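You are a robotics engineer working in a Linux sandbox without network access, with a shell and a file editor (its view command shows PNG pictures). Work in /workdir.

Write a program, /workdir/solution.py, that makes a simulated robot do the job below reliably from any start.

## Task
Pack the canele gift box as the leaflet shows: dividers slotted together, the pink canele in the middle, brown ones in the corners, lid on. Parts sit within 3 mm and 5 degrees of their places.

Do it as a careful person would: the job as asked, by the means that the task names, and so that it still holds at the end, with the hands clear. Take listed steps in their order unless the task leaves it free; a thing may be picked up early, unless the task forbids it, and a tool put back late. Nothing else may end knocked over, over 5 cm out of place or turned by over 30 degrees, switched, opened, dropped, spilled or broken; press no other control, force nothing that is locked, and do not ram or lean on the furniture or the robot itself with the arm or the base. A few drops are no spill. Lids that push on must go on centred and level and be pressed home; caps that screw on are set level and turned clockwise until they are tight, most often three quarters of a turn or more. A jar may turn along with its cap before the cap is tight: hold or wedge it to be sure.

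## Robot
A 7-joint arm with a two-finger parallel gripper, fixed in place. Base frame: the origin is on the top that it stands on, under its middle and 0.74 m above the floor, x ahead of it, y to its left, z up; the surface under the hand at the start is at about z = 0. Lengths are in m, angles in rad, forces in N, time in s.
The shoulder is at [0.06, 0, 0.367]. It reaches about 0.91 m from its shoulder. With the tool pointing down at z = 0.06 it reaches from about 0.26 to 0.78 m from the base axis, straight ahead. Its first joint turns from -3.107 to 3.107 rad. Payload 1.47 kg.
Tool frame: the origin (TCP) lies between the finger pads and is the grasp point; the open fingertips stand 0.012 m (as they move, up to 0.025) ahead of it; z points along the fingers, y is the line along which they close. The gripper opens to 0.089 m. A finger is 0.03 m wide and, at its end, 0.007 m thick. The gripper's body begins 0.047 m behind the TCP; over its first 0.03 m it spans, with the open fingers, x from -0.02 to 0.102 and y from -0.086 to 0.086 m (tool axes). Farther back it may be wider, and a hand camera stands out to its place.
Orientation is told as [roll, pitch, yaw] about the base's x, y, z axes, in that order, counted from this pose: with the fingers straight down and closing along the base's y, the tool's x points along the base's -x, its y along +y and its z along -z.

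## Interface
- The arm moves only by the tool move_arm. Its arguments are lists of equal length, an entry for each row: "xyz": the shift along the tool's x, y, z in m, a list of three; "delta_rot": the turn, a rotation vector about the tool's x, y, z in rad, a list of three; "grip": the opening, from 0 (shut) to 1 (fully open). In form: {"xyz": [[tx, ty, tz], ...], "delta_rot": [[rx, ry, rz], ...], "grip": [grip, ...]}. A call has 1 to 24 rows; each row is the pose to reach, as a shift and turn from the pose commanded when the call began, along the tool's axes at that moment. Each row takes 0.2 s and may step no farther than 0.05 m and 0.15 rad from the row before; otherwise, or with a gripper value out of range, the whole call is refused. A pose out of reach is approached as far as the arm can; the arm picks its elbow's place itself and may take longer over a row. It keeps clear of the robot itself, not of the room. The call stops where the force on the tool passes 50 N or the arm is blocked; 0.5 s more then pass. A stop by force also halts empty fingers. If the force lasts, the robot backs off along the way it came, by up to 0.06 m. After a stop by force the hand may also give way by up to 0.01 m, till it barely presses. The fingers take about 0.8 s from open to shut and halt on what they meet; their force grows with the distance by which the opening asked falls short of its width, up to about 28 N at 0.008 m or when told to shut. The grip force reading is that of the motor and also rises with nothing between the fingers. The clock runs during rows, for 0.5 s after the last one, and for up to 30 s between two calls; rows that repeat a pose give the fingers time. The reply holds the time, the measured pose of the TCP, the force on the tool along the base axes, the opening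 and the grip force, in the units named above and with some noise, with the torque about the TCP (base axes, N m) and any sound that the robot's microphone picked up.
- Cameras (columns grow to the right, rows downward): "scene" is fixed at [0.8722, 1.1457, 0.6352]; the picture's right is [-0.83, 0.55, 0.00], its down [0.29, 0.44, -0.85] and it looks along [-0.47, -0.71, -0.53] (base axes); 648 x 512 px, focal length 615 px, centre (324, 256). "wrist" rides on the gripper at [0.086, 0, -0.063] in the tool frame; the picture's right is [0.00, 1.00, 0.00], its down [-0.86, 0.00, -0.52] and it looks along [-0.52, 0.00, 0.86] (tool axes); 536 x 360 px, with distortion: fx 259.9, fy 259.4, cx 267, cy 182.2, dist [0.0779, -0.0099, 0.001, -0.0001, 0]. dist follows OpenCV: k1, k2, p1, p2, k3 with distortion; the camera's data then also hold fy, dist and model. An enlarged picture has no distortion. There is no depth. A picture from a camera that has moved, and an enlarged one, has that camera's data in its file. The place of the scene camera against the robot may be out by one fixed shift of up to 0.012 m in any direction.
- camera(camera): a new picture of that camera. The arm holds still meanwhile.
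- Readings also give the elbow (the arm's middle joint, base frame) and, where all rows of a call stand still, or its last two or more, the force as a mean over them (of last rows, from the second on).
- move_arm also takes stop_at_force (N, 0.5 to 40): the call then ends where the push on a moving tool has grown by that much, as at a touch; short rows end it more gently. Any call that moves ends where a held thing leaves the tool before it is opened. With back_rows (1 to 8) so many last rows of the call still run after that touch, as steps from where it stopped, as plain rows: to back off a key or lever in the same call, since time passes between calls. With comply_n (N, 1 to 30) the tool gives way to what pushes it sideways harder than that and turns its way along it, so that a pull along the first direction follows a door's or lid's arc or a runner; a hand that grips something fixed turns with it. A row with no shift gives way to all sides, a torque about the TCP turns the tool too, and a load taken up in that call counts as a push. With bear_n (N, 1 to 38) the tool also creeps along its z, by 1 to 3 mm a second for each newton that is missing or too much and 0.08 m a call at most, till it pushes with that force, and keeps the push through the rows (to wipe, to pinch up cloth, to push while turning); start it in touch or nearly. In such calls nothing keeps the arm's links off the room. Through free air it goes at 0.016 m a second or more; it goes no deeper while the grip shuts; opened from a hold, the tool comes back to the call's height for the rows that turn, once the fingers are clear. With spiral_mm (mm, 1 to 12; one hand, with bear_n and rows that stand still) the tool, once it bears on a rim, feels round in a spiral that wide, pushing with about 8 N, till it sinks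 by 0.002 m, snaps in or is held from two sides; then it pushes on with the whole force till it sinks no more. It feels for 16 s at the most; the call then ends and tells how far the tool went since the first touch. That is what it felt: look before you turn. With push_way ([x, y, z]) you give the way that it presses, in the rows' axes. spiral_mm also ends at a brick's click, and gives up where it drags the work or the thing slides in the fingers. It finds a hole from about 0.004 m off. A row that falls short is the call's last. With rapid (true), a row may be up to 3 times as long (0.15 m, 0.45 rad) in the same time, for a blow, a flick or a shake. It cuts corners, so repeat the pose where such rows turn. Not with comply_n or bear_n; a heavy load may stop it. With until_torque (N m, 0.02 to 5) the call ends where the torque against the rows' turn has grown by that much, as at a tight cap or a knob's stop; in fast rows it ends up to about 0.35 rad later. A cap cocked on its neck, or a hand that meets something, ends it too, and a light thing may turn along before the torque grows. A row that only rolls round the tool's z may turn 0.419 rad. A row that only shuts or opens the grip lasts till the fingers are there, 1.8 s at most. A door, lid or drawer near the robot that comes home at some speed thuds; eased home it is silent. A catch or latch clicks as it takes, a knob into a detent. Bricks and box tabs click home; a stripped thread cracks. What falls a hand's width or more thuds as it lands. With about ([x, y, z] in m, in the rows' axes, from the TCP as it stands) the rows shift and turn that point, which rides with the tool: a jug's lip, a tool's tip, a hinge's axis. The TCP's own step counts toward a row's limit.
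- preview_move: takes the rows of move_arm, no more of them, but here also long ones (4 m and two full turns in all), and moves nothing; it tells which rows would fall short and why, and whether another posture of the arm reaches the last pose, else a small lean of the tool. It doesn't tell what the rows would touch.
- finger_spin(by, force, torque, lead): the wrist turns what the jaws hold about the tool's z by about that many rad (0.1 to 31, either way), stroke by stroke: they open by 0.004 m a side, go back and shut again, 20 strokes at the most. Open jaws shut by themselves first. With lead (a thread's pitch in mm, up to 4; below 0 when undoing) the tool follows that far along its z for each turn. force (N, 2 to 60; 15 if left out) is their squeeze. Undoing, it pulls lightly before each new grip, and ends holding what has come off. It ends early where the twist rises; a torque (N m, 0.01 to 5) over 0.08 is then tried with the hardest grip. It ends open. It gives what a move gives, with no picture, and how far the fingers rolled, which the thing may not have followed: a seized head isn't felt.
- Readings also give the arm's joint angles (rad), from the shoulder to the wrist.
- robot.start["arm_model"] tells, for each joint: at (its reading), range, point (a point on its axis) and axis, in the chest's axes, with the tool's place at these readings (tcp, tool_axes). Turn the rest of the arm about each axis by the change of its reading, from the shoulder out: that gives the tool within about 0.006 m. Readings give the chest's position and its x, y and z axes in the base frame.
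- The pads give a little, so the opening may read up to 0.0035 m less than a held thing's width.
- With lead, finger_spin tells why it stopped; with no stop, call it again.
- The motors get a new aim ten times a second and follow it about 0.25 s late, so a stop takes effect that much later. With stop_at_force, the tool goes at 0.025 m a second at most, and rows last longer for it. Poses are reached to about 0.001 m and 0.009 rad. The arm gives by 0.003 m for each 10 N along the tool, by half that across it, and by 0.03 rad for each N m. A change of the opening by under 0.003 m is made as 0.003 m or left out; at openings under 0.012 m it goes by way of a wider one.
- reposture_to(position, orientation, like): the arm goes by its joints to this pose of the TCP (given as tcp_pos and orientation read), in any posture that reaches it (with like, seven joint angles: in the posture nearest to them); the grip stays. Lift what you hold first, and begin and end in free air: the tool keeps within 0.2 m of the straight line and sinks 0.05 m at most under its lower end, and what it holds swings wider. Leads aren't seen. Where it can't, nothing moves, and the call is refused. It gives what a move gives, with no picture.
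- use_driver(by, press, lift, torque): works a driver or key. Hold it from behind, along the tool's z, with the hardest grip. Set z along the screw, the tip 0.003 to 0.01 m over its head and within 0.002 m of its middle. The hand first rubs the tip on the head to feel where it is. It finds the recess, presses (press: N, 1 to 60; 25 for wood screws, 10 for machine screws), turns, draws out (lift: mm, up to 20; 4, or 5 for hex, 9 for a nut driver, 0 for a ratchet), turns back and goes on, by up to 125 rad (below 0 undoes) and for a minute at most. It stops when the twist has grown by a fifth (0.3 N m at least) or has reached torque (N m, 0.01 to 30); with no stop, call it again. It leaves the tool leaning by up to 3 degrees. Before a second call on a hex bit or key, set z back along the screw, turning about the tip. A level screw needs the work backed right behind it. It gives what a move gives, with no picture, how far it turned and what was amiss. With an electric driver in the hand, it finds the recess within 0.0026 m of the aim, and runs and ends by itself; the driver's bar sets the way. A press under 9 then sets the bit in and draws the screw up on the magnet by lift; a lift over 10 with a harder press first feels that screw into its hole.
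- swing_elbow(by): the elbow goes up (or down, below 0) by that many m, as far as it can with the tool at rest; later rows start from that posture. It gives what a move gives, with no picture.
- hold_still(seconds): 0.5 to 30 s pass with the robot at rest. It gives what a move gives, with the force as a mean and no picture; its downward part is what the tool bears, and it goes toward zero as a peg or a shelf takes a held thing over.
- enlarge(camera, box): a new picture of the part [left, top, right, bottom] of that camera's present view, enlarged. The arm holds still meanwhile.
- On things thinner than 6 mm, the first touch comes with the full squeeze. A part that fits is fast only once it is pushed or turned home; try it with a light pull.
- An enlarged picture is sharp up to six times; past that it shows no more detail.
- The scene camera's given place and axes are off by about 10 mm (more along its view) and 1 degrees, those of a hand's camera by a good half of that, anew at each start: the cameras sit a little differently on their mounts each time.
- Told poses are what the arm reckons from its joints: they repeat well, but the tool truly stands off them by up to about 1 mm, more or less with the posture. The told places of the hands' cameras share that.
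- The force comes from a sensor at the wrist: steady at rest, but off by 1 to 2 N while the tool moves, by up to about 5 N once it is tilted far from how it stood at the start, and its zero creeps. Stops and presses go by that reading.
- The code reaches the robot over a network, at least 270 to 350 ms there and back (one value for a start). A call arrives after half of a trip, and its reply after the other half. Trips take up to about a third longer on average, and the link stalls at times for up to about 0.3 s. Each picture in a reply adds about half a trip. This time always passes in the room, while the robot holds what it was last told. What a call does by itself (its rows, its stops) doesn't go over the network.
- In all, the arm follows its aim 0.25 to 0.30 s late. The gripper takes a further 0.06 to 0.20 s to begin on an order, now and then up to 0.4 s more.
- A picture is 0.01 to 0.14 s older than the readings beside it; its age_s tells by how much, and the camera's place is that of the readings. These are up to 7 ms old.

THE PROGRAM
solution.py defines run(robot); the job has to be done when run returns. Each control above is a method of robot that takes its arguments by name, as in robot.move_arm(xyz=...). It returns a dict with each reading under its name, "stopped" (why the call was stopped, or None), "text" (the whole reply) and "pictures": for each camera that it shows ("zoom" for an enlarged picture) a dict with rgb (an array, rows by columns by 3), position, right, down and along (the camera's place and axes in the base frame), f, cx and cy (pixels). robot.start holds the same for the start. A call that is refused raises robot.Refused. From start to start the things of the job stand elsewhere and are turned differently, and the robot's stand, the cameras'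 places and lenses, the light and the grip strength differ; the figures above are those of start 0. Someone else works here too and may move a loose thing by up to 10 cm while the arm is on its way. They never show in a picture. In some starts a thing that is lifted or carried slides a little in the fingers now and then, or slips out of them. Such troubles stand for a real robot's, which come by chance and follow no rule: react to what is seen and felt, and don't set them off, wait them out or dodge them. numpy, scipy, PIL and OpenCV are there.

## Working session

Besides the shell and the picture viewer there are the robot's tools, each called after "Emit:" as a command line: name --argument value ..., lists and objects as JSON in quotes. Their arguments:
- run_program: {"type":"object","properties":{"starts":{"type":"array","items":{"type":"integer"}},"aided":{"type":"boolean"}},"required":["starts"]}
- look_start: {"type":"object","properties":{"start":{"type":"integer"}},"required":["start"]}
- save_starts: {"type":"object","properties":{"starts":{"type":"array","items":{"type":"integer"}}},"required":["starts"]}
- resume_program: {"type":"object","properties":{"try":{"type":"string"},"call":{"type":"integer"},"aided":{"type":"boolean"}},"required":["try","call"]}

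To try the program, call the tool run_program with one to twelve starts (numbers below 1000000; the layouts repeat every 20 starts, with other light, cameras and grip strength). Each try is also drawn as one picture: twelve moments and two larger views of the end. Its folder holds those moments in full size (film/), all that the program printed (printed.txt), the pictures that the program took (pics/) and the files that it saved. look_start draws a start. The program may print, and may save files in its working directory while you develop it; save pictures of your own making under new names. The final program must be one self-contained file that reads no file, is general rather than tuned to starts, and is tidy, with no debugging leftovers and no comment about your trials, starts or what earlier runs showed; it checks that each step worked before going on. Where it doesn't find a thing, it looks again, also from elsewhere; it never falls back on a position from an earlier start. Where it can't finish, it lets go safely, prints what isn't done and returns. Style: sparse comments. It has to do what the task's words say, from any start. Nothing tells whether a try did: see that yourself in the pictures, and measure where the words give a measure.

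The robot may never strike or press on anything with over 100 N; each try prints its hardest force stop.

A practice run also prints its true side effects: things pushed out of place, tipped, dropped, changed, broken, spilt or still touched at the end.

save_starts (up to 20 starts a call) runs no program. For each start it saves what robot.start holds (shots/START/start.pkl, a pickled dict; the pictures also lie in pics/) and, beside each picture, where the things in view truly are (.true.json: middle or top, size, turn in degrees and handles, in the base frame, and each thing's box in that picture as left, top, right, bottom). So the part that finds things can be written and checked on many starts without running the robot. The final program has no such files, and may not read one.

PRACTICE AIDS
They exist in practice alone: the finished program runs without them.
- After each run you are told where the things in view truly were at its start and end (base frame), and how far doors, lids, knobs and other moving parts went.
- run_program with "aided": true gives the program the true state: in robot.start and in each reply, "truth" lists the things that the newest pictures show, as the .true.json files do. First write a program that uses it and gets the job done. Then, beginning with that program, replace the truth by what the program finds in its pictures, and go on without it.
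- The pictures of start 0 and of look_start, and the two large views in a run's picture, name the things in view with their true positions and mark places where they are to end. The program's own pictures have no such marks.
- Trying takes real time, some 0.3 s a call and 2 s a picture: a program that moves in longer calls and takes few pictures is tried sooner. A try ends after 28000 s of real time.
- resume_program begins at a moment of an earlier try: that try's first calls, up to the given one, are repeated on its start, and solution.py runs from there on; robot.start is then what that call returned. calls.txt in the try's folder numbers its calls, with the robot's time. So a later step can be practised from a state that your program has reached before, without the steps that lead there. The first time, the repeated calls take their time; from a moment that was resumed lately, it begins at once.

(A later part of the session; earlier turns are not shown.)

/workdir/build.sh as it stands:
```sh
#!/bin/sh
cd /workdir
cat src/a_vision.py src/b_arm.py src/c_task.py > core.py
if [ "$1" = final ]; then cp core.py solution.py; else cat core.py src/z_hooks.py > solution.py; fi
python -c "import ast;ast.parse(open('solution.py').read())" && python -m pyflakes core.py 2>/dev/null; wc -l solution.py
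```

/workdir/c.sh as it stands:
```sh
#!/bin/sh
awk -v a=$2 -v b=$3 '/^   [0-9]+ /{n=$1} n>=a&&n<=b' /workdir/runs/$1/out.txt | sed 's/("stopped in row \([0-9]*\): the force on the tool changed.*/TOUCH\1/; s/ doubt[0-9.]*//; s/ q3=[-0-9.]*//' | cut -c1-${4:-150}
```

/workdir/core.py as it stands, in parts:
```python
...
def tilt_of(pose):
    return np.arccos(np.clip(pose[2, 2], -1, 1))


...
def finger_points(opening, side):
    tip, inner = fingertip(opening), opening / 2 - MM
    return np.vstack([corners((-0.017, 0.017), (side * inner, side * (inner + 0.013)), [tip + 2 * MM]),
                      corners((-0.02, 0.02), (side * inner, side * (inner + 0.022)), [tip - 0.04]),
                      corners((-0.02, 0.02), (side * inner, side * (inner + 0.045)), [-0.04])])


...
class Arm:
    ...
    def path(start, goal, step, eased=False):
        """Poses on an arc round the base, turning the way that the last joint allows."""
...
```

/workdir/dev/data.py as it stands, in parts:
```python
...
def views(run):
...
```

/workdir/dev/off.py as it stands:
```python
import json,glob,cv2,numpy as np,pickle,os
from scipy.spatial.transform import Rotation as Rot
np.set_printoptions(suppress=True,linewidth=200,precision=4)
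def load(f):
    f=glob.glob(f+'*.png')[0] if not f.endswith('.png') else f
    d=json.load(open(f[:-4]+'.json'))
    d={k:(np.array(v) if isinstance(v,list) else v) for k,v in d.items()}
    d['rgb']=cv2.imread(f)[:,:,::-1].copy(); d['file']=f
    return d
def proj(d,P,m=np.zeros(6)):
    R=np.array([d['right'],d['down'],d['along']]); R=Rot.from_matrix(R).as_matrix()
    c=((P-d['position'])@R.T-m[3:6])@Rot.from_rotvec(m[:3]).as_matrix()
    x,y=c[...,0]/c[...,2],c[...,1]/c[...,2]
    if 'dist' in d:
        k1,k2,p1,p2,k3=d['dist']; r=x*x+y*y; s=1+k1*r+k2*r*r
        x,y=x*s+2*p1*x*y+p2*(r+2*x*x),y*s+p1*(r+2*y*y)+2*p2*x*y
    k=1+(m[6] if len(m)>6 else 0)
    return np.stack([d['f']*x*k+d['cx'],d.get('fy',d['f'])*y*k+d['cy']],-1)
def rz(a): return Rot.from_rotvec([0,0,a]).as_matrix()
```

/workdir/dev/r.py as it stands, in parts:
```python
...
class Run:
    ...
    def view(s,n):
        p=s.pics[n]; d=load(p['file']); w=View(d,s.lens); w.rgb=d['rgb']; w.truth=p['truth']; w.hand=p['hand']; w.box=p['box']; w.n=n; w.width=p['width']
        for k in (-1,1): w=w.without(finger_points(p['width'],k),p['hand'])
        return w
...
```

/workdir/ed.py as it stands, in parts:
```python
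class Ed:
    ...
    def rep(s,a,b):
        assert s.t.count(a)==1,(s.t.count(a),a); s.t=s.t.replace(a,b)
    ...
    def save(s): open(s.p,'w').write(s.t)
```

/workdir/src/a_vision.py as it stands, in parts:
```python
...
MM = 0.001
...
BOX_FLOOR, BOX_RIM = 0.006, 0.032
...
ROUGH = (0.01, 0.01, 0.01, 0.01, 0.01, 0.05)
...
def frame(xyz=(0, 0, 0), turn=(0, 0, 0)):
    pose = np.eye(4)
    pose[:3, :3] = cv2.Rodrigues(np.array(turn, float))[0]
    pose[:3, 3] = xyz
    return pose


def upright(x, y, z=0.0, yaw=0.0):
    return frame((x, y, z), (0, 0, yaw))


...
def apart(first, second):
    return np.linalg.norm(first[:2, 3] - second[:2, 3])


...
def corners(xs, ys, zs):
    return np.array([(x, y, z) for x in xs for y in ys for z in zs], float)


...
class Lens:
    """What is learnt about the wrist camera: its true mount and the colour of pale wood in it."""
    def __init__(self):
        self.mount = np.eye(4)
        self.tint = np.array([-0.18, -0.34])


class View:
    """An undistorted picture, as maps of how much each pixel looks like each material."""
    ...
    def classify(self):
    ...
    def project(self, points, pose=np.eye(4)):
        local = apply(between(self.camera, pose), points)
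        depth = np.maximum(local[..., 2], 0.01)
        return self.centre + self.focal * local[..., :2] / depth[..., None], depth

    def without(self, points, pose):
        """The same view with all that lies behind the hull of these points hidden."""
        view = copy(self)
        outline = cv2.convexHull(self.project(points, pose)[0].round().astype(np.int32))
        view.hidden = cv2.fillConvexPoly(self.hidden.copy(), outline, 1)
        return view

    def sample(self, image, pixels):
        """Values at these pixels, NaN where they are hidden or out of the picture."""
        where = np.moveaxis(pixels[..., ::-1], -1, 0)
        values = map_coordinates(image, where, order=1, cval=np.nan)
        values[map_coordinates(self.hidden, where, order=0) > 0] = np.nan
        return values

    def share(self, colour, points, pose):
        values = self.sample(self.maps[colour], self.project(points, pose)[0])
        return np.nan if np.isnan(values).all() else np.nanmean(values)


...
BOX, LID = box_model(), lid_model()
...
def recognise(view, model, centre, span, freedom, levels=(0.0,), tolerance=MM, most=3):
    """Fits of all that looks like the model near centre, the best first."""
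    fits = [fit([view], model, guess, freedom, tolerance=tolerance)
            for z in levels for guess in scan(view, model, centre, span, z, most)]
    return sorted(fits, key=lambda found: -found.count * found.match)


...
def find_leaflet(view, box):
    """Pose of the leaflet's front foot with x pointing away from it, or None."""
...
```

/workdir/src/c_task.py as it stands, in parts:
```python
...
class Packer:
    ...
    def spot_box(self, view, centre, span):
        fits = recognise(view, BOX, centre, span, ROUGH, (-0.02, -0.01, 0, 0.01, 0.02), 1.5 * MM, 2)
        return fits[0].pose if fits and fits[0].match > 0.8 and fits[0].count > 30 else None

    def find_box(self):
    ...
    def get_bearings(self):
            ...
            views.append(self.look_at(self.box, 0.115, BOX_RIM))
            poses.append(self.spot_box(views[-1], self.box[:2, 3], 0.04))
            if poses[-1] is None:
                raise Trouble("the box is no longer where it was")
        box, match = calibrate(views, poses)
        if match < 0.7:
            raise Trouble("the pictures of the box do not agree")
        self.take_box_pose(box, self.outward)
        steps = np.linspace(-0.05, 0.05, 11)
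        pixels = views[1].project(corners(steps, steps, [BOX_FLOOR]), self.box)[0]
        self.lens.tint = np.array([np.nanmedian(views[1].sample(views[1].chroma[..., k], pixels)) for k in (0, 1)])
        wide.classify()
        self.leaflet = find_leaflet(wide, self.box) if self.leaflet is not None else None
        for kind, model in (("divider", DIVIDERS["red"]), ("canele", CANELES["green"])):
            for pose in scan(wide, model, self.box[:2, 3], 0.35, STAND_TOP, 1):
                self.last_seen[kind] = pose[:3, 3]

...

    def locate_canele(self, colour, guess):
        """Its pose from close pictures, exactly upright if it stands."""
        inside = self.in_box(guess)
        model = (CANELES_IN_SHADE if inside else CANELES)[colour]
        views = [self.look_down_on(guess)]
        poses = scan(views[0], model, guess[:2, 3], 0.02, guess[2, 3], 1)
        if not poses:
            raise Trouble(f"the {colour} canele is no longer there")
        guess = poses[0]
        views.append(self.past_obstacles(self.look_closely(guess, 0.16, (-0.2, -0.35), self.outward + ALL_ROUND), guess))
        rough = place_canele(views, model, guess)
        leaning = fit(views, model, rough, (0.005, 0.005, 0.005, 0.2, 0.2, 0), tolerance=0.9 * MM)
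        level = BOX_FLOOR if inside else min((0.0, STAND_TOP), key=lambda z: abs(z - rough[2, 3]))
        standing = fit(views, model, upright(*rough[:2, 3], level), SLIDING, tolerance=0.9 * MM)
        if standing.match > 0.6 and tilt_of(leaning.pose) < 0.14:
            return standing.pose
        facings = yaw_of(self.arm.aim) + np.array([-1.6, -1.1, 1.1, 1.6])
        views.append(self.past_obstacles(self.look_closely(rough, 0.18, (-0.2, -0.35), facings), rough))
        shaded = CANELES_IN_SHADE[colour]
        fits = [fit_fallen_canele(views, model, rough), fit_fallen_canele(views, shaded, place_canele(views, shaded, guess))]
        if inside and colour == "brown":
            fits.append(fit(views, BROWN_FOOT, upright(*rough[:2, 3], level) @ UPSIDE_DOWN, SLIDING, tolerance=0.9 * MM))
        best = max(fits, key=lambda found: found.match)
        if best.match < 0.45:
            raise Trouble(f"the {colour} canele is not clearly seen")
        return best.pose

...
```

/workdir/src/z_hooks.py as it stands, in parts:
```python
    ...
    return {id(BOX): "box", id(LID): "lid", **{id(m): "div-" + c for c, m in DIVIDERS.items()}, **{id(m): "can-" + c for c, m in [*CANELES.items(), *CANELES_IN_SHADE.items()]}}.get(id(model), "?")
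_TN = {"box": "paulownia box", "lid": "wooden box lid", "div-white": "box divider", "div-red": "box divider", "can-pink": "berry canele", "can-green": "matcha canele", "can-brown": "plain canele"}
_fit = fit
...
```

```bash
cd /workdir; cat > t49.py <<'E'
from ed import Ed
e=Ed('src/a_vision.py')
e.rep('self.tint = np.array([-0.18, -0.34])','self.tint = np.array([-0.17, -0.33])')
e.rep('''    def share(self, colour, points, pose):''','''    def floor_tint(self, box):
        steps = np.linspace(-0.05, 0.05, 11)
        pixels = self.project(corners(steps, steps, [BOX_FLOOR]), box)[0]
        return np.array([np.nanmedian(self.sample(self.chroma[..., k], pixels)) for k in (0, 1)])

    def share(self, colour, points, pose):''')
e.save()
e=Ed('src/c_task.py')
e.rep('''        fits = recognise(view, BOX, centre, span, ROUGH, (-0.02, -0.01, 0, 0.01, 0.02), 1.5 * MM, 2)
        return fits[0].pose if fits and fits[0].match > 0.8 and fits[0].count > 30 else None
''','''        """The empty box's pose, or None. Its floor tells the camera's colour cast."""
        tint = self.lens.tint
        for cast in (0, 0.07, -0.07):
            self.lens.tint = tint + cast
            view.classify()
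            fits = recognise(view, BOX, centre, span, ROUGH, (-0.02, -0.01, 0, 0.01, 0.02), 1.5 * MM, 2)
            if fits and fits[0].match > 0.8 and fits[0].count > 30:
                self.lens.tint = view.floor_tint(fits[0].pose)
                return fits[0].pose
        self.lens.tint = tint
        return None
''')
e.rep('''        steps = np.linspace(-0.05, 0.05, 11)
        pixels = views[1].project(corners(steps, steps, [BOX_FLOOR]), self.box)[0]
        self.lens.tint = np.array([np.nanmedian(views[1].sample(views[1].chroma[..., k], pixels)) for k in (0, 1)])
        wide.classify()
''','''        self.lens.tint = views[1].floor_tint(self.box)
''')
e.save()
E
python t49.py; ./build.sh; cat > dev/h19.py <<'E'
from r import *
import time
from multiprocessing import Pool
class P(Packer):
    def __init__(s): s.lens=Lens()
def one(d):
    R=Run(os.path.basename(d)); ns=[n for n,p in R.pics.items() if 'get_bearings' in p['who']][:7]
    t=[t for p in R.log['pics'] for t in p['truth'] if t['name']=='paulownia box'][0]; out=[]
    rng=np.random.default_rng(int(d[-3:]))
    for target in (None,(-0.04,-0.23),(-0.30,-0.43),(-0.12,-0.38),(-0.22,-0.28)):
        p=P(); res=''; tints=[]
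        for k,n in enumerate(ns):
            q=R.pics[n]; pic=load(q['file'])
            if target is not None:
                da,db=np.array(target)-base; pic['rgb']=np.clip((pic['rgb']+5.)*np.exp([-da,0,db])-5,0,255)
            w=View(pic,p.lens)
            for s in (-1,1): w=w.without(finger_points(q['width'],s),q['hand'])
            if q['who'][-1]=='get_bearings':
                res+='L' if find_leaflet(w,upright(*t['centre'][:2])) is not None else 'l'; continue
            b=p.spot_box(w,t['centre'][:2],0.12 if k==0 else 0.04); res+='X' if b is None else '.' if apart(b,frame(t['centre']))<0.025 else '?'
            tints.append(p.lens.tint)
        if target is None: base=tints[2]; res+=' %.3f'%abs(np.array(tints)-base).max()
        out.append(res)
    return d[-12:],out
if __name__=='__main__':
    for r in Pool(2).imap(one,sorted(glob.glob('/workdir/runs/039_*')+glob.glob('/workdir/runs/04[23]_*'))): print(*r,flush=True)
E
OMP_NUM_THREADS=1 timeout 560 python dev/h19.py
```

```text
1702 solution.py
039_start130 ['.L..... 0.015', '.L.....', '.L.....', '.L.....', '.L.....']
039_start131 ['.L..... 0.016', '.L.....', '.L.....', '.L.....', '.L.....']
039_start132 ['.L...XX 0.007', '.L...XX', '.L...XX', '.L...XX', '.L...XX']
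039_start133 ['.L..... 0.009', '.L.....', '.L.....', '.L.....', '.L.....']
039_start134 ['.L..... 0.016', '.L.....', '.L.....', '.L.....', '.L.....']
039_start135 ['.L..... 0.014', '.L.....', '.L.....', '.L.....', '.L.....']
039_start136 ['.L..... 0.010', '.L.....', '.L.....', '.L.....', '.L.....']
039_start137 ['.L..... 0.013', '.L.....', '.L.....', '.L.....', '.L.....']
039_start138 ['.L..... 0.009', '.L.....', '.L.....', '.L.....', '.L.....']
039_start139 ['.L..... 0.012', '.L.....', '.L.....', '.L.....', '.L.....']
042_start138 ['.L..... 0.010', '.L.....', '.L.....', '.L.....', '.L.....']
042_start139 ['.L..... 0.012', '.L.....', '.L.....', '.L.....', '.L.....']
042_start140 ['X.L.... 0.020', '..L....', '..L....', '..L....', 'X.L....']
042_start141 ['.L..... 0.011', '.L.....', '.L.....', '.L.....', '.L.....']
042_start142 ['.L..... 0.008', '.L.....', '.L.....', '.L.....', '.L.....']
042_start143 ['.L..... 0.010', '.L.....', '.L.....', '.L.....', '.L.....']
042_start145 ['.L..... 0.010', '.L.....', '.L.....', '.L.....', '.L.....']
042_start146 ['.L..... 0.008', '.L.....', '.L.....', '.L.....', '.L.....']
042_start147 ['.L..... 0.013', '.L.....', '.L.....', '.L.....', '.L.....']
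042_start148 ['.L..... 0.012', '.L.....', '.L.....', '.L.....', '.L.....']
042_start149 ['.L..... 0.014', '.L.....', '.L.....', '.L.....', '.L.....']
043_start148 ['.L..... 0.009', '.L.....', '.L.....', '.L.....', '.L.....']
043_start150 ['.L..... 0.012', '.L.....', '.L.....', '.L.....', '.L.....']
043_start151 ['.L..... 0.006', '.L.....', '.L.....', '.L.....', '.L.....']
043_start152 ['.L..... 0.010', '.L.....', '.L.....', '.L.....', '.L.....']
043_start153 ['.L..... 0.009', '.L.....', '.L.....', '.L.....', '.L.....']
043_start154 ['.L..... 0.006', '.L.....', '.L.....', '.L.....', '.L.....']
043_start155 ['.L..... 0.012', '.L.....', '.L.....', '.L.....', '.L.....']
043_start156 ['.L..... 0.010', '.L.....', '.L.....', '.L.....', '.L.....']
043_start157 ['.L..... 0.007', '.L.....', '.L.....', '.L.....', '.L.....']
043_start158 ['.L..... 0.024', '.L.....', '.L.....', '.L.....', '.L.....']
043_start159 ['.L..... 0.012', '.L.....', '.L.....', '.L.....', '.L.....']
043_start164 ['.L..... 0.010', '.L.....', '.L.....', '.L.....', '.L.....']
```

```bash
cd /workdir; ./c.sh 043_start148 340 471 140 | grep "lid\|STEP\|TROUBLE\|TOUCH" | cut -c1-150 | head -50
```

```text
STEP pack_lid
     fit#345 fit_lid lid [409.6 737.2 0.0 y6.1 t0.0] d[0.8 1.5 0. ] m0.77 n84 err [ 0.6  2.2 -0.5] tyaw -174.0 ttilt 0
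     fit#345 fit_lid lid [409.8 736.6 1.4 y6.0 t0.7] d[0.9 0.9 1.4] m0.73 n80 err [0.7 2.  0.9] tyaw -174.0 ttilt 0
     fit#345 fit_lid lid [406.4 766.4 0.0 y5.9 t0.0] d[-0.5 -8.2  0. ] m0.27 n28 err [-2.6 31.4 -0.5] tyaw -174.0 ttilt 0
     fit#345 fit_lid lid [405.4 774.5 1.7 y6.0 t1.8] d[-0.7 -0.   1.7] m0.29 n30 err [-2.5 39.8  1.2] tyaw -174.0 ttilt 0
     fit#345 fit_lid lid [411.2 723.5 0.0 y6.1 t0.0] d[-0.9 -0.   0. ] m0.31 n35 err [  2.2 -11.5  -0.5] tyaw -174.0 ttilt 0
     fit#345 fit_lid lid [409.8 736.6 1.4 y6.0 t0.7] d[ -0.8  13.1 -23.6] m0.73 n80 err [0.7 2.  0.9] tyaw -174.0 ttilt 0
     fit#345 fit_lid lid [460.0 732.6 0.0 y6.0 t0.0] d[ 0. -0.  0.] m0.00 n0 err [51.  -2.4 -0.5] tyaw -174.0 ttilt 0
     fit#345 fit_lid lid [457.5 741.3 2.0 y6.2 t1.0] d[ -1.6   8.9 -23. ] m0.25 n26 err [48.6  7.   1.5] tyaw -174.0 ttilt 0
     fit#348 fit_lid lid [409.6 737.3 0.0 y6.0 t0.0] d[-0.   0.1  0. ] m0.92 n60 err [ 0.6  2.3 -0.5] tyaw -174.0 ttilt 0
     fit#348 fit_lid lid [409.6 737.0 0.7 y6.0 t0.2] d[-0.  -0.2  0.7] m0.92 n59 err [0.6 1.9 0.2] tyaw -174.0 ttilt 0
TROUBLE pack_lid the fingers missed the knob call 351
STEP pack_lid
     fit#358 fit_lid lid [429.4 785.5 0.0 y6.1 t0.0] d[-0.4  1.9  0. ] m0.60 n56 err [ 0.4  1.5 -0.5] tyaw -174.0 ttilt 0
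     fit#358 fit_lid lid [429.2 784.8 0.3 y6.2 t1.9] d[-0.7  1.2  0.3] m0.65 n62 err [ 0.4  1.9 -0.2] tyaw -174.0 ttilt 0
     fit#358 fit_lid lid [379.9 780.4 0.0 y5.6 t0.0] d[ 0.9 -0.3  0. ] m0.16 n17 err [-49.1  -3.6  -0.5] tyaw -174.0 ttilt 0
     fit#358 fit_lid lid [382.8 776.0 -5.2 y5.9 t10.8] d[ 3.3 -5.  -5.2] m0.21 n22 err [-46.8  -1.3  -6.3] tyaw -174.0 ttilt 0
     fit#358 fit_lid lid [430.8 771.7 0.0 y6.1 t0.0] d[0.8 0.  0. ] m0.30 n30 err [  1.8 -12.3  -0.5] tyaw -174.0 ttilt 0
     fit#358 fit_lid lid [429.2 784.7 0.4 y6.2 t2.0] d[  0.6  13.1 -24.6] m0.65 n62 err [ 0.5  1.9 -0.1] tyaw -174.0 ttilt 0
     fit#358 fit_lid lid [436.4 720.7 0.0 y6.3 t0.0] d[0.4 0.  0. ] m0.17 n19 err [  7.4 -63.3  -0.5] tyaw -174.0 ttilt 0
     fit#358 fit_lid lid [435.7 720.6 2.7 y6.0 t1.9] d[ -0.3   0.  -22.3] m0.20 n22 err [  7.9 -63.4   2.2] tyaw -174.0 ttilt 0
STEP check_caneles
STEP pack_canele
     fit#366 fit_lid lid [429.4 785.8 0.0 y6.1 t0.0] d[-0.7 -0.7  0. ] m0.55 n52 err [ 0.4  1.8 -0.5] tyaw -174.0 ttilt 0
     fit#366 fit_lid lid [429.3 785.2 0.6 y6.2 t1.7] d[-0.8 -1.4  0.6] m0.64 n61 err [0.5 2.2 0.1] tyaw -174.0 ttilt 0
     fit#366 fit_lid lid [432.7 754.5 0.0 y6.1 t0.0] d[-0.6 -2.1  0. ] m0.24 n25 err [  3.7 -29.5  -0.5] tyaw -174.0 ttilt 0
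     fit#366 fit_lid lid [433.4 754.2 1.1 y5.9 t1.4] d[ 0.1 -2.4  1.1] m0.26 n27 err [  3.6 -30.    0.6] tyaw -174.0 ttilt 0
     fit#366 fit_lid lid [430.9 771.7 0.0 y6.0 t0.0] d[0.9 0.  0. ] m0.24 n24 err [  1.9 -12.3  -0.5] tyaw -174.0 ttilt 0
     fit#366 fit_lid lid [429.3 785.0 0.7 y6.3 t2.0] d[  0.7  13.4 -24.3] m0.64 n61 err [0.5 2.2 0.2] tyaw -174.0 ttilt 0
     fit#366 fit_lid lid [436.5 720.7 0.0 y6.4 t0.0] d[0.5 0.  0. ] m0.16 n18 err [  7.5 -63.3  -0.5] tyaw -174.0 ttilt 0
     fit#366 fit_lid lid [435.8 720.7 2.9 y6.0 t1.8] d[ -0.2   0.  -22.1] m0.21 n23 err [  8.  -63.5   2.4] tyaw -174.0 ttilt 0
   369 move t625 [390.2 702.6  75.2] F[0.3, 0.0, 1.2] w0.0/0.0 g21.7 q=1.2,-0.0,1.4,-0.0,-0.2,0.0 e0.43 touch4 TOUCH14
TROUBLE pack_lid the lid is out of reach call 372
STEP pack_lid
     fit#378 fit_lid lid [409.7 740.2 0.0 y6.9 t0.0] d[ 0.5 -1.5  0. ] m0.72 n78 err [ 0.7  2.2 -0.5] tyaw -173.0 ttilt 0
     fit#378 fit_lid lid [409.9 739.7 1.5 y6.9 t0.7] d[ 0.7 -2.   1.5] m0.73 n80 err [0.9 2.1 1. ] tyaw -173.0 ttilt 0
     fit#378 fit_lid lid [405.5 774.2 0.0 y6.8 t0.0] d[-0.8 -3.4  0. ] m0.25 n26 err [-3.5 36.2 -0.5] tyaw -173.0 ttilt 0
     fit#378 fit_lid lid [405.0 777.4 2.0 y6.8 t1.8] d[-1.  -0.2  2. ] m0.29 n30 err [-2.9 39.6  1.5] tyaw -173.0 ttilt 0
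     fit#378 fit_lid lid [411.0 729.5 0.0 y7.0 t0.0] d[-1. -0.  0.] m0.30 n33 err [ 2.  -8.5 -0.5] tyaw -173.0 ttilt 0
     fit#378 fit_lid lid [409.9 739.6 1.5 y6.9 t0.7] d[ -1.   10.2 -23.5] m0.73 n80 err [0.9 2.1 1. ] tyaw -173.0 ttilt 0
     fit#378 fit_lid lid [417.4 678.9 0.0 y6.5 t0.0] d[2.5 0.  0. ] m0.16 n17 err [  8.4 -59.1  -0.5] tyaw -173.0 ttilt 0
     fit#378 fit_lid lid [417.9 670.2 1.9 y6.9 t1.8] d[  2.   -8.7 -23.1] m0.20 n21 err [ 10.1 -67.9   1.4] tyaw -173.0 ttilt 0
STEP check_caneles
STEP pack_canele
     fit#386 fit_lid lid [409.5 739.8 0.0 y6.8 t0.0] d[0.6 1.1 0. ] m0.69 n75 err [ 0.5  1.8 -0.5] tyaw -173.0 ttilt 0
     fit#386 fit_lid lid [409.8 739.3 1.5 y6.8 t0.7] d[0.9 0.6 1.5] m0.72 n78 err [0.7 1.7 1. ] tyaw -173.0 ttilt 0
     fit#386 fit_lid lid [405.8 770.6 0.0 y6.8 t0.0] d[-1.  -6.9  0. ] m0.23 n24 err [-3.2 32.6 -0.5] tyaw -173.0 ttilt 0
     fit#386 fit_lid lid [404.7 777.4 1.9 y6.8 t2.0] d[-1.3 -0.1  1.9] m0.29 n30 err [-3.1 39.8  1.4] tyaw -173.0 ttilt 0
     fit#386 fit_lid lid [411.2 726.5 0.0 y6.9 t0.0] d[-0.8 -0.   0. ] m0.31 n35 err [  2.2 -11.5  -0.5] tyaw -173.0 ttilt 0
     fit#386 fit_lid lid [409.8 739.3 1.5 y6.8 t0.7] d[ -0.8  12.8 -23.5] m0.71 n77 err [0.7 1.7 1. ] tyaw -173.0 ttilt 0
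```

Emit:
run_program --starts '[159,160,161,162,163,165,166,167,168,169,170,171]' --aided true

```text
start 159: the program ran to its end; ended at 804 s after 438 calls; force stops 0; side effects: none; picture: runs/044_start159/film.png
truly, at the start (base frame, m): paulownia box middle [0.326, 0.382, 0.016], turned 99.0 degrees; box divider middle [0.276, 0.535, 0.023], turned -177.0 degrees; box divider middle [0.274, 0.569, 0.023], turned -177.0 degrees; box divider middle [0.272, 0.603, 0.023], turned -177.0 degrees; box divider middle [0.27, 0.637, 0.023], turned -177.0 degrees; plain canele middle [0.225, 0.055, 0.029], turned 90.0 degrees; plain canele middle [0.225, 0.13, 0.029], turned 107.0 degrees; plain canele middle [0.225, 0.205, 0.029], turned 124.0 degrees; plain canele middle [0.3, 0.055, 0.029], turned 141.0 degrees; matcha canele middle [0.3, 0.13, 0.029], turned 158.0 degrees; matcha canele middle [0.3, 0.205, 0.029], turned 175.0 degrees; matcha canele middle [0.367, 0.02, 0.029], turned 115.0 degrees; matcha canele middle [0.375, 0.13, 0.029], turned -151.0 degrees; berry canele middle [0.375, 0.205, 0.029], turned -134.0 degrees; wooden box lid middle [0.227, 0.786, 0.036], turned 95.0 degrees; canele board middle [0.3, 0.13, 0.005], turned 90.0 degrees
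truly, at the end (base frame, m): paulownia box middle [0.326, 0.382, 0.016], turned 99.0 degrees; wooden box lid middle [0.326, 0.382, 0.042], turned 9.0 degrees; canele box leaflet middle [0.061, 0.431, 0.133], turned 91.0 degrees; divider board middle [0.273, 0.586, 0.01], turned 93.0 degrees; canele board middle [0.3, 0.13, 0.005], turned 90.0 degrees
T 42 pack_divider the move was stopped: stopped in row 4: the held thing left the tool; the commanded pose is now the measured one
T 174 pack_canele the fingers missed the canele
The gift box is packed.
off 1.1 0.7 0.7 0.7 0.6 0.6 1.0 0.6 0.5 calls 438

start 160: the program ran to its end; ended at 598 s after 338 calls; force stops 0; side effects: none; picture: runs/044_start160/film.png
truly, at the start (base frame, m): paulownia box middle [0.476, 0.33, 0.016], turned 98.0 degrees; box divider middle [0.493, 0.472, 0.023], turned -178.0 degrees; box divider middle [0.492, 0.506, 0.023], turned -178.0 degrees; box divider middle [0.491, 0.54, 0.023], turned -178.0 degrees; box divider middle [0.49, 0.574, 0.023], turned -178.0 degrees; plain canele middle [0.375, 0.005, 0.029], turned 90.0 degrees; plain canele middle [0.375, 0.08, 0.029], turned 107.0 degrees; plain canele middle [0.375, 0.155, 0.029], turned 124.0 degrees; plain canele middle [0.45, 0.005, 0.029], turned 141.0 degrees; matcha canele middle [0.45, 0.08, 0.029], turned 158.0 degrees; matcha canele middle [0.45, 0.155, 0.029], turned 175.0 degrees; matcha canele middle [0.525, 0.005, 0.029], turned -168.0 degrees; matcha canele middle [0.525, 0.08, 0.029], turned -151.0 degrees; berry canele middle [0.525, 0.155, 0.029], turned -134.0 degrees; wooden box lid middle [0.396, 0.738, 0.036], turned 25.0 degrees; canele box leaflet middle [0.21, 0.372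, 0.133], turned 90.0 degrees
truly, at the end (base frame, m): paulownia box middle [0.478, 0.331, 0.016], turned 97.0 degrees; wooden box lid middle [0.478, 0.331, 0.042], turned -83.0 degrees; canele box leaflet middle [0.21, 0.372, 0.133], turned 90.0 degrees; divider board middle [0.491, 0.525, 0.01], turned 92.0 degrees; canele board middle [0.45, 0.08, 0.005], turned 90.0 degrees
The gift box is packed.
off 1.0 0.5 1.3 1.4 1.5 1.2 1.4 1.5 1.5 calls 338

start 161: the program ran to its end; ended at 626 s after 348 calls; force stops 0; side effects: none; picture: runs/044_start161/film.png
truly, at the start (base frame, m): paulownia box middle [0.405, 0.373, 0.016], turned 83.0 degrees; box divider middle [0.414, 0.524, 0.023], turned -174.0 degrees; box divider middle [0.41, 0.557, 0.023], turned -174.0 degrees; box divider middle [0.407, 0.591, 0.023], turned -174.0 degrees; box divider middle [0.403, 0.625, 0.023], turned -174.0 degrees; plain canele middle [0.33, 0.045, 0.029], turned 21.0 degrees; plain canele middle [0.325, 0.13, 0.029], turned 107.0 degrees; plain canele middle [0.325, 0.205, 0.029], turned 124.0 degrees; plain canele middle [0.4, 0.055, 0.029], turned 141.0 degrees; matcha canele middle [0.4, 0.13, 0.029], turned 158.0 degrees; matcha canele middle [0.4, 0.205, 0.029], turned 175.0 degrees; matcha canele middle [0.475, 0.055, 0.029], turned -168.0 degrees; matcha canele middle [0.475, 0.13, 0.029], turned -151.0 degrees; berry canele middle [0.475, 0.205, 0.029], turned -134.0 degrees; wooden box lid middle [0.396, 0.768, 0.036], turned 178.0 degrees; canele board middle [0.4, 0.13, 0.005], turned 90.0 degrees
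truly, at the end (base frame, m): paulownia box middle [0.404, 0.374, 0.016], turned 83.0 degrees; wooden box lid middle [0.404, 0.375, 0.042], turned 83.0 degrees; canele box leaflet middle [0.158, 0.382, 0.133], turned 89.0 degrees; divider board middle [0.409, 0.57, 0.01], turned 96.0 degrees; canele board middle [0.4, 0.13, 0.005], turned 90.0 degrees
The gift box is packed.
off 0.5 0.5 0.5 1.0 1.1 1.1 0.5 1.5 1.1 calls 348

start 162: the program ran to its end; ended at 729 s after 417 calls; force stops 0; side effects: none; picture: runs/044_start162/film.png
truly, at the start (base frame, m): paulownia box middle [0.405, 0.371, 0.016], turned 90.0 degrees; box divider middle [0.42, 0.529, 0.023], turned -178.0 degrees; box divider middle [0.419, 0.563, 0.023], turned -178.0 degrees; box divider middle [0.418, 0.597, 0.023], turned -178.0 degrees; box divider middle [0.417, 0.631, 0.023], turned -178.0 degrees; plain canele middle [0.325, 0.055, 0.029], turned 90.0 degrees; plain canele middle [0.325, 0.13, 0.029], turned 107.0 degrees; plain canele middle [0.325, 0.205, 0.029], turned 124.0 degrees; plain canele middle [0.4, 0.055, 0.029], turned 141.0 degrees; matcha canele middle [0.4, 0.13, 0.029], turned 158.0 degrees; matcha canele middle [0.4, 0.205, 0.029], turned 175.0 degrees; matcha canele middle [0.443, -0.017, 0.019], turned -98.0 degrees; matcha canele middle [0.475, 0.13, 0.029], turned -151.0 degrees; berry canele middle [0.475, 0.205, 0.029], turned -134.0 degrees; wooden box lid middle [0.312, 0.791, 0.036], turned -15.0 degrees; canele box leaflet middle [0.16, 0.402, 0.133], turned 88.0 degrees
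truly, at the end (base frame, m): paulownia box middle [0.405, 0.372, 0.016], turned 90.0 degrees; wooden box lid middle [0.405, 0.371, 0.042], turned 0.0 degrees; canele box leaflet middle [0.16, 0.402, 0.133], turned 88.0 degrees; divider board middle [0.418, 0.578, 0.01], turned 92.0 degrees; canele board middle [0.4, 0.13, 0.005], turned 90.0 degrees
T 63 pack_divider the move was stopped: stopped in row 6: the held thing left the tool; the commanded pose is now the measured one
T 383 pack_lid the move was stopped: stopped in row 7: the held thing left the tool; the commanded pose is now the measured one
The gift box is packed.
off 1.6 0.8 0.8 1.6 0.6 0.6 1.1 0.6 0.5 calls 417

start 163: the program ran to its end; ended at 650 s after 371 calls; force stops 0; side effects: none; picture: runs/044_start163/film.png
truly, at the start (base frame, m): paulownia box middle [0.392, 0.363, 0.016], turned 92.0 degrees; box divider middle [0.4, 0.524, 0.023], turned -180.0 degrees; box divider middle [0.4, 0.558, 0.023], turned -180.0 degrees; box divider middle [0.4, 0.592, 0.023], turned -180.0 degrees; box divider middle [0.4, 0.626, 0.023], turned -180.0 degrees; plain canele middle [0.325, 0.055, 0.029], turned 90.0 degrees; plain canele middle [0.325, 0.13, 0.029], turned 107.0 degrees; plain canele middle [0.325, 0.205, 0.029], turned 124.0 degrees; plain canele middle [0.4, 0.055, 0.029], turned 141.0 degrees; matcha canele middle [0.4, 0.13, 0.029], turned 158.0 degrees; matcha canele middle [0.4, 0.205, 0.029], turned 175.0 degrees; matcha canele middle [0.467, 0.019, 0.029], turned 25.0 degrees; matcha canele middle [0.475, 0.13, 0.029], turned -151.0 degrees; berry canele middle [0.475, 0.205, 0.029], turned -134.0 degrees; wooden box lid middle [0.351, 0.786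, 0.036], turned -166.0 degrees; canele box leaflet middle [0.158, 0.421, 0.133], turned 90.0 degrees
truly, at the end (base frame, m): paulownia box middle [0.391, 0.363, 0.016], turned 92.0 degrees; wooden box lid middle [0.39, 0.363, 0.042], turned -177.0 degrees; canele box leaflet middle [0.158, 0.421, 0.133], turned 90.0 degrees; divider board middle [0.4, 0.572, 0.01], turned 90.0 degrees; canele board middle [0.4, 0.13, 0.005], turned 90.0 degrees
The gift box is packed.
off 0.6 1.3 0.9 1.4 0.7 1.5 0.9 1.0 1.5 calls 371

start 165: the program ran to its end; ended at 741 s after 430 calls; force stops 0; side effects: none; picture: runs/044_start165/film.png
truly, at the start (base frame, m): paulownia box middle [0.364, 0.336, 0.016], turned 99.0 degrees; box divider middle [0.35, 0.474, 0.023], turned -180.0 degrees; box divider middle [0.35, 0.508, 0.023], turned -180.0 degrees; box divider middle [0.35, 0.542, 0.023], turned -180.0 degrees; box divider middle [0.35, 0.576, 0.023], turned -180.0 degrees; plain canele middle [0.275, 0.005, 0.029], turned 90.0 degrees; plain canele middle [0.275, 0.08, 0.029], turned 107.0 degrees; plain canele middle [0.275, 0.155, 0.029], turned 124.0 degrees; plain canele middle [0.35, 0.005, 0.029], turned 141.0 degrees; matcha canele middle [0.35, 0.08, 0.029], turned 158.0 degrees; matcha canele middle [0.356, 0.183, 0.029], turned 40.0 degrees; matcha canele middle [0.419, -0.022, 0.029], turned -79.0 degrees; matcha canele middle [0.425, 0.08, 0.029], turned -151.0 degrees; berry canele middle [0.425, 0.155, 0.029], turned -134.0 degrees; wooden box lid middle [0.315, 0.73, 0.036], turned -77.0 degrees; canele box leaflet middle [0.118, 0.38, 0.133], turned 89.0 degrees
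truly, at the end (base frame, m): paulownia box middle [0.364, 0.335, 0.016], turned 99.0 degrees; wooden box lid middle [0.364, 0.335, 0.042], turned -171.0 degrees; canele box leaflet middle [0.118, 0.38, 0.133], turned 89.0 degrees; divider board middle [0.35, 0.524, 0.01], turned 90.0 degrees; canele board middle [0.35, 0.08, 0.005], turned 90.0 degrees
T 243 pack_canele the brown canele is not clearly seen
The gift box is packed.
off 1.2 0.6 0.9 0.9 1.5 0.8 0.8 1.0 1.1 calls 430

start 166: the program ran to its end; ended at 599 s after 333 calls; force stops 0; side effects: none; picture: runs/044_start166/film.png
truly, at the start (base frame, m): paulownia box middle [0.368, -0.415, 0.016], turned -1.0 degrees; box divider middle [0.524, -0.4, 0.023], turned 90.0 degrees; box divider middle [0.558, -0.4, 0.023], turned 90.0 degrees; box divider middle [0.592, -0.4, 0.023], turned 90.0 degrees; box divider middle [0.626, -0.4, 0.023], turned 90.0 degrees; plain canele middle [0.055, -0.325, 0.029], turned 0.0 degrees; plain canele middle [0.13, -0.325, 0.029], turned 17.0 degrees; plain canele middle [0.205, -0.325, 0.029], turned 34.0 degrees; plain canele middle [0.055, -0.4, 0.029], turned 51.0 degrees; matcha canele middle [0.13, -0.4, 0.029], turned 68.0 degrees; matcha canele middle [0.205, -0.4, 0.029], turned 85.0 degrees; matcha canele middle [0.055, -0.475, 0.029], turned 102.0 degrees; matcha canele middle [0.13, -0.475, 0.029], turned 119.0 degrees; berry canele middle [0.205, -0.475, 0.029], turned 136.0 degrees; wooden box lid middle [0.753, -0.341, 0.036], turned -88.0 degrees; canele board middle [0.13, -0.4, 0.005], turned 0.0 degrees
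truly, at the end (base frame, m): paulownia box middle [0.369, -0.416, 0.016], turned -1.0 degrees; wooden box lid middle [0.369, -0.415, 0.042], turned 179.0 degrees; canele box leaflet middle [0.322, -0.159, 0.133], turned -1.0 degrees; divider board middle [0.576, -0.4, 0.01], turned 0.0 degrees; canele board middle [0.13, -0.4, 0.005], turned 0.0 degrees
The gift box is packed.
off 1.3 0.9 0.9 0.9 0.7 0.7 1.0 0.9 0.5 calls 333

start 167: the program ran to its end; ended at 616 s after 351 calls; force stops 0; side effects: none; picture: runs/044_start167/film.png
truly, at the start (base frame, m): paulownia box middle [0.354, 0.384, 0.016], turned 80.0 degrees; box divider middle [0.364, 0.526, 0.023], turned -179.0 degrees; box divider middle [0.363, 0.56, 0.023], turned -179.0 degrees; box divider middle [0.362, 0.594, 0.023], turned -179.0 degrees; box divider middle [0.361, 0.628, 0.023], turned -179.0 degrees; plain canele middle [0.275, 0.055, 0.029], turned 90.0 degrees; plain canele middle [0.275, 0.13, 0.029], turned 107.0 degrees; plain canele middle [0.275, 0.205, 0.029], turned 124.0 degrees; plain canele middle [0.35, 0.055, 0.029], turned 141.0 degrees; matcha canele middle [0.35, 0.13, 0.029], turned 158.0 degrees; matcha canele middle [0.35, 0.205, 0.029], turned 175.0 degrees; matcha canele middle [0.425, 0.055, 0.029], turned -168.0 degrees; matcha canele middle [0.425, 0.13, 0.029], turned -151.0 degrees; berry canele middle [0.425, 0.205, 0.029], turned -134.0 degrees; wooden box lid middle [0.274, 0.785, 0.036], turned 22.0 degrees; canele box leaflet middle [0.11, 0.391, 0.133], turned 92.0 degrees
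truly, at the end (base frame, m): paulownia box middle [0.354, 0.383, 0.016], turned 80.0 degrees; wooden box lid middle [0.353, 0.383, 0.042], turned -10.0 degrees; canele box leaflet middle [0.11, 0.391, 0.133], turned 92.0 degrees; divider board middle [0.362, 0.575, 0.01], turned 91.0 degrees; canele board middle [0.35, 0.13, 0.005], turned 90.0 degrees
T 146 pack_canele the green canele is no longer there
The gift box is packed.
off 0.9 1.1 1.1 1.4 1.6 1.6 0.8 1.0 1.1 calls 351

start 168: the program ran to its end; ended at 667 s after 383 calls; force stops 0; side effects: none; picture: runs/044_start168/film.png
truly, at the start (base frame, m): paulownia box middle [0.463, 0.316, 0.016], turned 91.0 degrees; box divider middle [0.462, 0.474, 0.023], turned 179.0 degrees; box divider middle [0.463, 0.508, 0.023], turned 179.0 degrees; box divider middle [0.463, 0.542, 0.023], turned 179.0 degrees; box divider middle [0.463, 0.576, 0.023], turned 179.0 degrees; plain canele middle [0.375, 0.005, 0.029], turned 90.0 degrees; plain canele middle [0.375, 0.08, 0.029], turned 107.0 degrees; plain canele middle [0.375, 0.155, 0.029], turned 124.0 degrees; plain canele middle [0.45, 0.005, 0.029], turned 141.0 degrees; matcha canele middle [0.45, 0.08, 0.029], turned 158.0 degrees; matcha canele middle [0.46, 0.166, 0.029], turned 45.0 degrees; matcha canele middle [0.525, 0.005, 0.029], turned -168.0 degrees; matcha canele middle [0.525, 0.08, 0.029], turned -151.0 degrees; berry canele middle [0.525, 0.155, 0.029], turned -134.0 degrees; wooden box lid middle [0.409, 0.735, 0.036], turned -174.0 degrees; canele box leaflet middle [0.217, 0.326, 0.133], turned 89.0 degrees
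truly, at the end (base frame, m): paulownia box middle [0.461, 0.316, 0.016], turned 92.0 degrees; wooden box lid middle [0.462, 0.315, 0.042], turned -179.0 degrees; canele box leaflet middle [0.217, 0.326, 0.133], turned 89.0 degrees; divider board middle [0.463, 0.524, 0.01], turned 89.0 degrees; canele board middle [0.45, 0.08, 0.005], turned 90.0 degrees
The gift box is packed.
off 2.1 0.9 0.6 1.1 0.9 1.6 1.0 0.9 1.1 calls 383

start 169: the program ran to its end; ended at 725 s after 397 calls; force stops 0; side effects: none; picture: runs/044_start169/film.png
truly, at the start (base frame, m): paulownia box middle [0.371, 0.325, 0.016], turned 86.0 degrees; box divider middle [0.367, 0.477, 0.023], turned -179.0 degrees; box divider middle [0.367, 0.511, 0.023], turned -179.0 degrees; box divider middle [0.366, 0.545, 0.023], turned -179.0 degrees; box divider middle [0.365, 0.579, 0.023], turned -179.0 degrees; plain canele middle [0.274, -0.015, 0.029], turned 77.0 degrees; plain canele middle [0.275, 0.08, 0.029], turned 107.0 degrees; plain canele middle [0.275, 0.155, 0.029], turned 124.0 degrees; plain canele middle [0.35, 0.005, 0.029], turned 141.0 degrees; matcha canele middle [0.35, 0.08, 0.029], turned 158.0 degrees; matcha canele middle [0.35, 0.155, 0.029], turned 175.0 degrees; matcha canele middle [0.425, 0.005, 0.029], turned -168.0 degrees; matcha canele middle [0.425, 0.08, 0.029], turned -151.0 degrees; berry canele middle [0.425, 0.155, 0.029], turned -134.0 degrees; wooden box lid middle [0.441, 0.733, 0.036], turned -87.0 degrees; canele box leaflet middle [0.127, 0.425, 0.133], turned 92.0 degrees
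truly, at the end (base frame, m): paulownia box middle [0.371, 0.325, 0.016], turned 87.0 degrees; wooden box lid middle [0.371, 0.326, 0.042], turned -94.0 degrees; canele box leaflet middle [0.127, 0.425, 0.133], turned 92.0 degrees; divider board middle [0.366, 0.529, 0.01], turned 91.0 degrees; canele board middle [0.35, 0.08, 0.005], turned 90.0 degrees
T 183 pack_canele the green canele is not clearly seen
The gift box is packed.
off 1.0 0.9 1.3 1.5 1.0 1.0 0.8 0.8 0.5 calls 396

start 170: the program ran to its end; ended at 593 s after 351 calls; force stops 0; side effects: none; picture: runs/044_start170/film.png
truly, at the start (base frame, m): paulownia box middle [0.462, 0.313, 0.016], turned 95.0 degrees; box divider middle [0.436, 0.475, 0.023], turned 172.0 degrees; box divider middle [0.441, 0.509, 0.023], turned 172.0 degrees; box divider middle [0.445, 0.542, 0.023], turned 172.0 degrees; box divider middle [0.45, 0.576, 0.023], turned 172.0 degrees; plain canele middle [0.375, 0.005, 0.029], turned 90.0 degrees; plain canele middle [0.375, 0.08, 0.029], turned 107.0 degrees; plain canele middle [0.375, 0.155, 0.029], turned 124.0 degrees; plain canele middle [0.45, 0.005, 0.029], turned 141.0 degrees; matcha canele middle [0.45, 0.08, 0.029], turned 158.0 degrees; matcha canele middle [0.45, 0.155, 0.029], turned 175.0 degrees; matcha canele middle [0.524, -0.024, 0.029], turned -21.0 degrees; matcha canele middle [0.525, 0.08, 0.029], turned -151.0 degrees; berry canele middle [0.525, 0.155, 0.029], turned -134.0 degrees; wooden box lid middle [0.423, 0.749, 0.036], turned 52.0 degrees; canele board middle [0.45, 0.08, 0.005], turned 90.0 degrees
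truly, at the end (base frame, m): paulownia box middle [0.461, 0.313, 0.016], turned 96.0 degrees; wooden box lid middle [0.462, 0.313, 0.042], turned 95.0 degrees; canele box leaflet middle [0.212, 0.391, 0.133], turned 89.0 degrees; divider board middle [0.443, 0.524, 0.01], turned 81.0 degrees; canele board middle [0.45, 0.08, 0.005], turned 90.0 degrees
The gift box is packed.
off 1.6 0.8 0.8 1.6 1.7 0.6 1.1 0.8 1.5 calls 351

start 171: the program ran to its end; ended at 694 s after 383 calls; force stops 0; side effects: none; picture: runs/044_start171/film.png
truly, at the start (base frame, m): paulownia box middle [0.402, 0.385, 0.016], turned 95.0 degrees; box divider middle [0.386, 0.531, 0.023], turned 173.0 degrees; box divider middle [0.389, 0.564, 0.023], turned 173.0 degrees; box divider middle [0.393, 0.598, 0.023], turned 173.0 degrees; box divider middle [0.397, 0.632, 0.023], turned 173.0 degrees; plain canele middle [0.325, 0.055, 0.029], turned 90.0 degrees; plain canele middle [0.325, 0.13, 0.029], turned 107.0 degrees; plain canele middle [0.325, 0.205, 0.029], turned 124.0 degrees; plain canele middle [0.4, 0.055, 0.029], turned 141.0 degrees; matcha canele middle [0.4, 0.13, 0.029], turned 158.0 degrees; matcha canele middle [0.4, 0.205, 0.029], turned 175.0 degrees; matcha canele middle [0.456, -0.023, 0.017], turned 165.0 degrees; matcha canele middle [0.475, 0.13, 0.029], turned -151.0 degrees; berry canele middle [0.475, 0.205, 0.029], turned -134.0 degrees; wooden box lid middle [0.407, 0.77, 0.036], turned 92.0 degrees; canele box leaflet middle [0.159, 0.408, 0.133], turned 88.0 degrees
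truly, at the end (base frame, m): paulownia box middle [0.403, 0.386, 0.016], turned 95.0 degrees; wooden box lid middle [0.404, 0.386, 0.042], turned 95.0 degrees; canele box leaflet middle [0.159, 0.408, 0.133], turned 88.0 degrees; divider board middle [0.391, 0.58, 0.01], turned 83.0 degrees; canele board middle [0.4, 0.13, 0.005], turned 90.0 degrees
T 155 pack_canele the move was stopped: stopped in row 5: the held thing left the tool; the commanded pose is now the measured one
The gift box is packed.
off 1.6 1.1 0.7 1.4 0.6 0.9 1.5 1.0 1.1 calls 383
```

```bash
cd /workdir; cat > dev/h20.py <<'E'
from r import *
from collections import defaultdict
TN2={"box":"paulownia box","lid":"wooden box lid","div":"box divider","can-pink":"berry canele","can-green":"matcha canele","can-brown":"plain canele"}
G=defaultdict(list)
for d in sorted(sum((glob.glob('/workdir/runs/%s_*/log.pkl'%k) for k in sys.argv[1:]),[])):
    L=pickle.load(open(d,'rb')); tr={p['n']:p for p in L['pics']}; best={}
    for f in L['fits']:
        if f['model']=='?' or f['n'][-1] not in tr: continue
        who=f['who']
        if who=='locate_canele':
            if len(f['n'])!=2 or tilt_of(f['pose'])!=0 or round(f['pose'][2,3],5) not in (0,.01,.006): continue
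        if who=='fit_lid': who+='/'+tr[f['n'][-1]]['who'][-1]
        T=[t for t in tr[f['n'][-1]]['truth'] if t['name']==TN2.get(f['model'],TN2.get(f['model'][:3]))]
        if not T: continue
        t=min(T,key=lambda t:apart(frame(t['centre']),f['pose']))
        if apart(frame(t['centre']),f['pose'])>0.006 or t['tilt']>3: continue
        k=(who,f['model'],f['n'][-1]); best[k]=max(best.get(k,0),f['match'])
    for (who,m,n),v in best.items(): G[who,m].append((round(v,2),d.split('/')[-2].replace('_start','/'),n))
for k,v in sorted(G.items()):
    v.sort(); print(k,len(v),'med',v[len(v)//2][0],' '.join('%.2f(%s#%d)'%x for x in v[:4]))
E
python dev/h20.py 037 039 042 043 044; for a in "044_start165 237 243" "044_start169 177 183" "044_start159 168 174"; do set -- $a; ./c.sh $1 $2 $3 170 | grep -v " move \| repo "; done
```

```text
('canele_in_cell', 'can-brown') 281 med 0.88 0.58(043/154#428) 0.62(039/131#306) 0.67(037/122#305) 0.67(042/148#389)
('canele_in_cell', 'can-green') 269 med 0.96 0.83(037/126#409) 0.83(039/133#402) 0.83(039/135#205) 0.83(042/138#267)
('canele_in_cell', 'can-pink') 64 med 1.0 0.88(037/121#362) 0.92(044/165#362) 0.96(037/123#435) 0.96(037/126#405)
('divider_in_hand', 'div-red') 109 med 1.0 0.79(043/164#91) 0.80(039/137#112) 0.90(044/162#87) 0.90(044/166#84)
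('divider_in_hand', 'div-white') 109 med 1.0 0.05(043/157#27) 0.78(043/164#49) 0.79(043/164#29) 0.80(039/137#27)
('divider_sits', 'div-red') 108 med 0.92 0.69(044/162#94) 0.71(042/149#72) 0.73(042/145#74) 0.73(043/164#79)
('divider_sits', 'div-white') 108 med 0.87 0.50(037/126#61) 0.52(037/123#53) 0.52(042/140#58) 0.52(044/171#57)
('fetch_divider', 'div-red') 109 med 0.81 0.58(043/150#82) 0.63(039/139#96) 0.63(044/165#76) 0.64(043/148#82)
('fetch_divider', 'div-white') 105 med 0.92 0.37(043/150#20) 0.44(043/164#22) 0.46(043/150#45) 0.50(037/125#41)
('fit_divider', 'div-red') 5 med 0.88 0.81(044/162#79) 0.82(039/133#121) 0.88(039/137#104) 0.90(037/122#100)
('fit_divider', 'div-white') 5 med 0.7 0.67(043/157#48) 0.70(042/138#40) 0.70(043/156#40) 0.73(039/133#57)
('fit_lid/overview', 'lid') 69 med 0.8 0.61(042/146#341) 0.64(043/148#366) 0.65(043/148#358) 0.66(042/149#338)
('fit_lid/take_lid', 'lid') 57 med 0.94 0.85(039/133#448) 0.85(039/137#369) 0.86(039/130#327) 0.86(044/170#335)
('lid_in_hand', 'lid') 106 med 0.86 0.70(044/162#409) 0.73(042/146#353) 0.74(037/122#434) 0.75(039/130#333)
('lid_sits', 'lid') 53 med 0.92 0.90(037/128#368) 0.91(042/138#509) 0.91(043/158#390) 0.92(037/123#498)
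('locate_canele', 'can-brown') 241 med 0.74 0.58(043/150#315) 0.60(044/168#228) 0.60(044/168#272) 0.61(042/147#220)
('locate_canele', 'can-green') 228 med 0.94 0.77(042/147#146) 0.81(043/150#128) 0.81(044/166#147) 0.82(042/138#237)
('locate_canele', 'can-pink') 54 med 0.97 0.82(043/150#104) 0.89(037/121#100) 0.89(043/164#106) 0.92(037/124#102)
('track_box', 'box') 1686 med 1.0 0.87(037/126#376) 0.87(039/134#140) 0.87(042/142#241) 0.87(043/155#227)
     fit#240 locate_canele can-brown [275.2 155.2 3.3 y-0.0 t0.2] d[0.  0.1 1.5] m0.34 n21 err [ 0.2 75.2 -7.2] tyaw 107.0 ttilt 0
     fit#240 locate_canele can-brown [275.0 154.7 0.0 y0.0 t0.0] d[-0.2 -0.3  0. ] m0.31 n19 err [ -0.   74.7 -10.5] tyaw 107.0 ttilt 0
   LOCATE failed, best 0.28703703703703703
TROUBLE pack_canele the brown canele is not clearly seen call 243
     fit#181 locate_canele can-green [424.8 80.2 10.3 y-0.0 t0.3] d[0.1 0.1 0.3] m0.39 n24 err [-0.3 75.2 -0.2] tyaw -168.0 ttilt 0
     fit#181 locate_canele can-green [424.7 80.1 10.0 y0.0 t0.0] d[0. 0. 0.] m0.39 n24 err [-0.3 75.1 -0.5] tyaw -168.0 ttilt 0
   LOCATE failed, best 0.3090909090909091
TROUBLE pack_canele the green canele is not clearly seen call 183
     fit#171 locate_canele can-green [299.5 130.0 10.7 y0.0 t1.0] d[-0.2  0.2  0.1] m0.87 n54 err [-0.3 -0.2  0.2] tyaw 158.0 ttilt 0
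     fit#171 locate_canele can-green [299.5 129.7 10.0 y0.0 t0.0] d[-0.2 -0.   0. ] m0.94 n58 err [-0.5 -0.3 -0.5] tyaw 158.0 ttilt 0
   LOCATED [299.5 129.7 10.0 y0.0 t0.0] m0.94 ('err', array([-0.5, -0.3, -0.5]), 'true', [0.3, 0.13, 0.029], 'tilt', 0)
TROUBLE pack_canele the fingers missed the canele call 174
```

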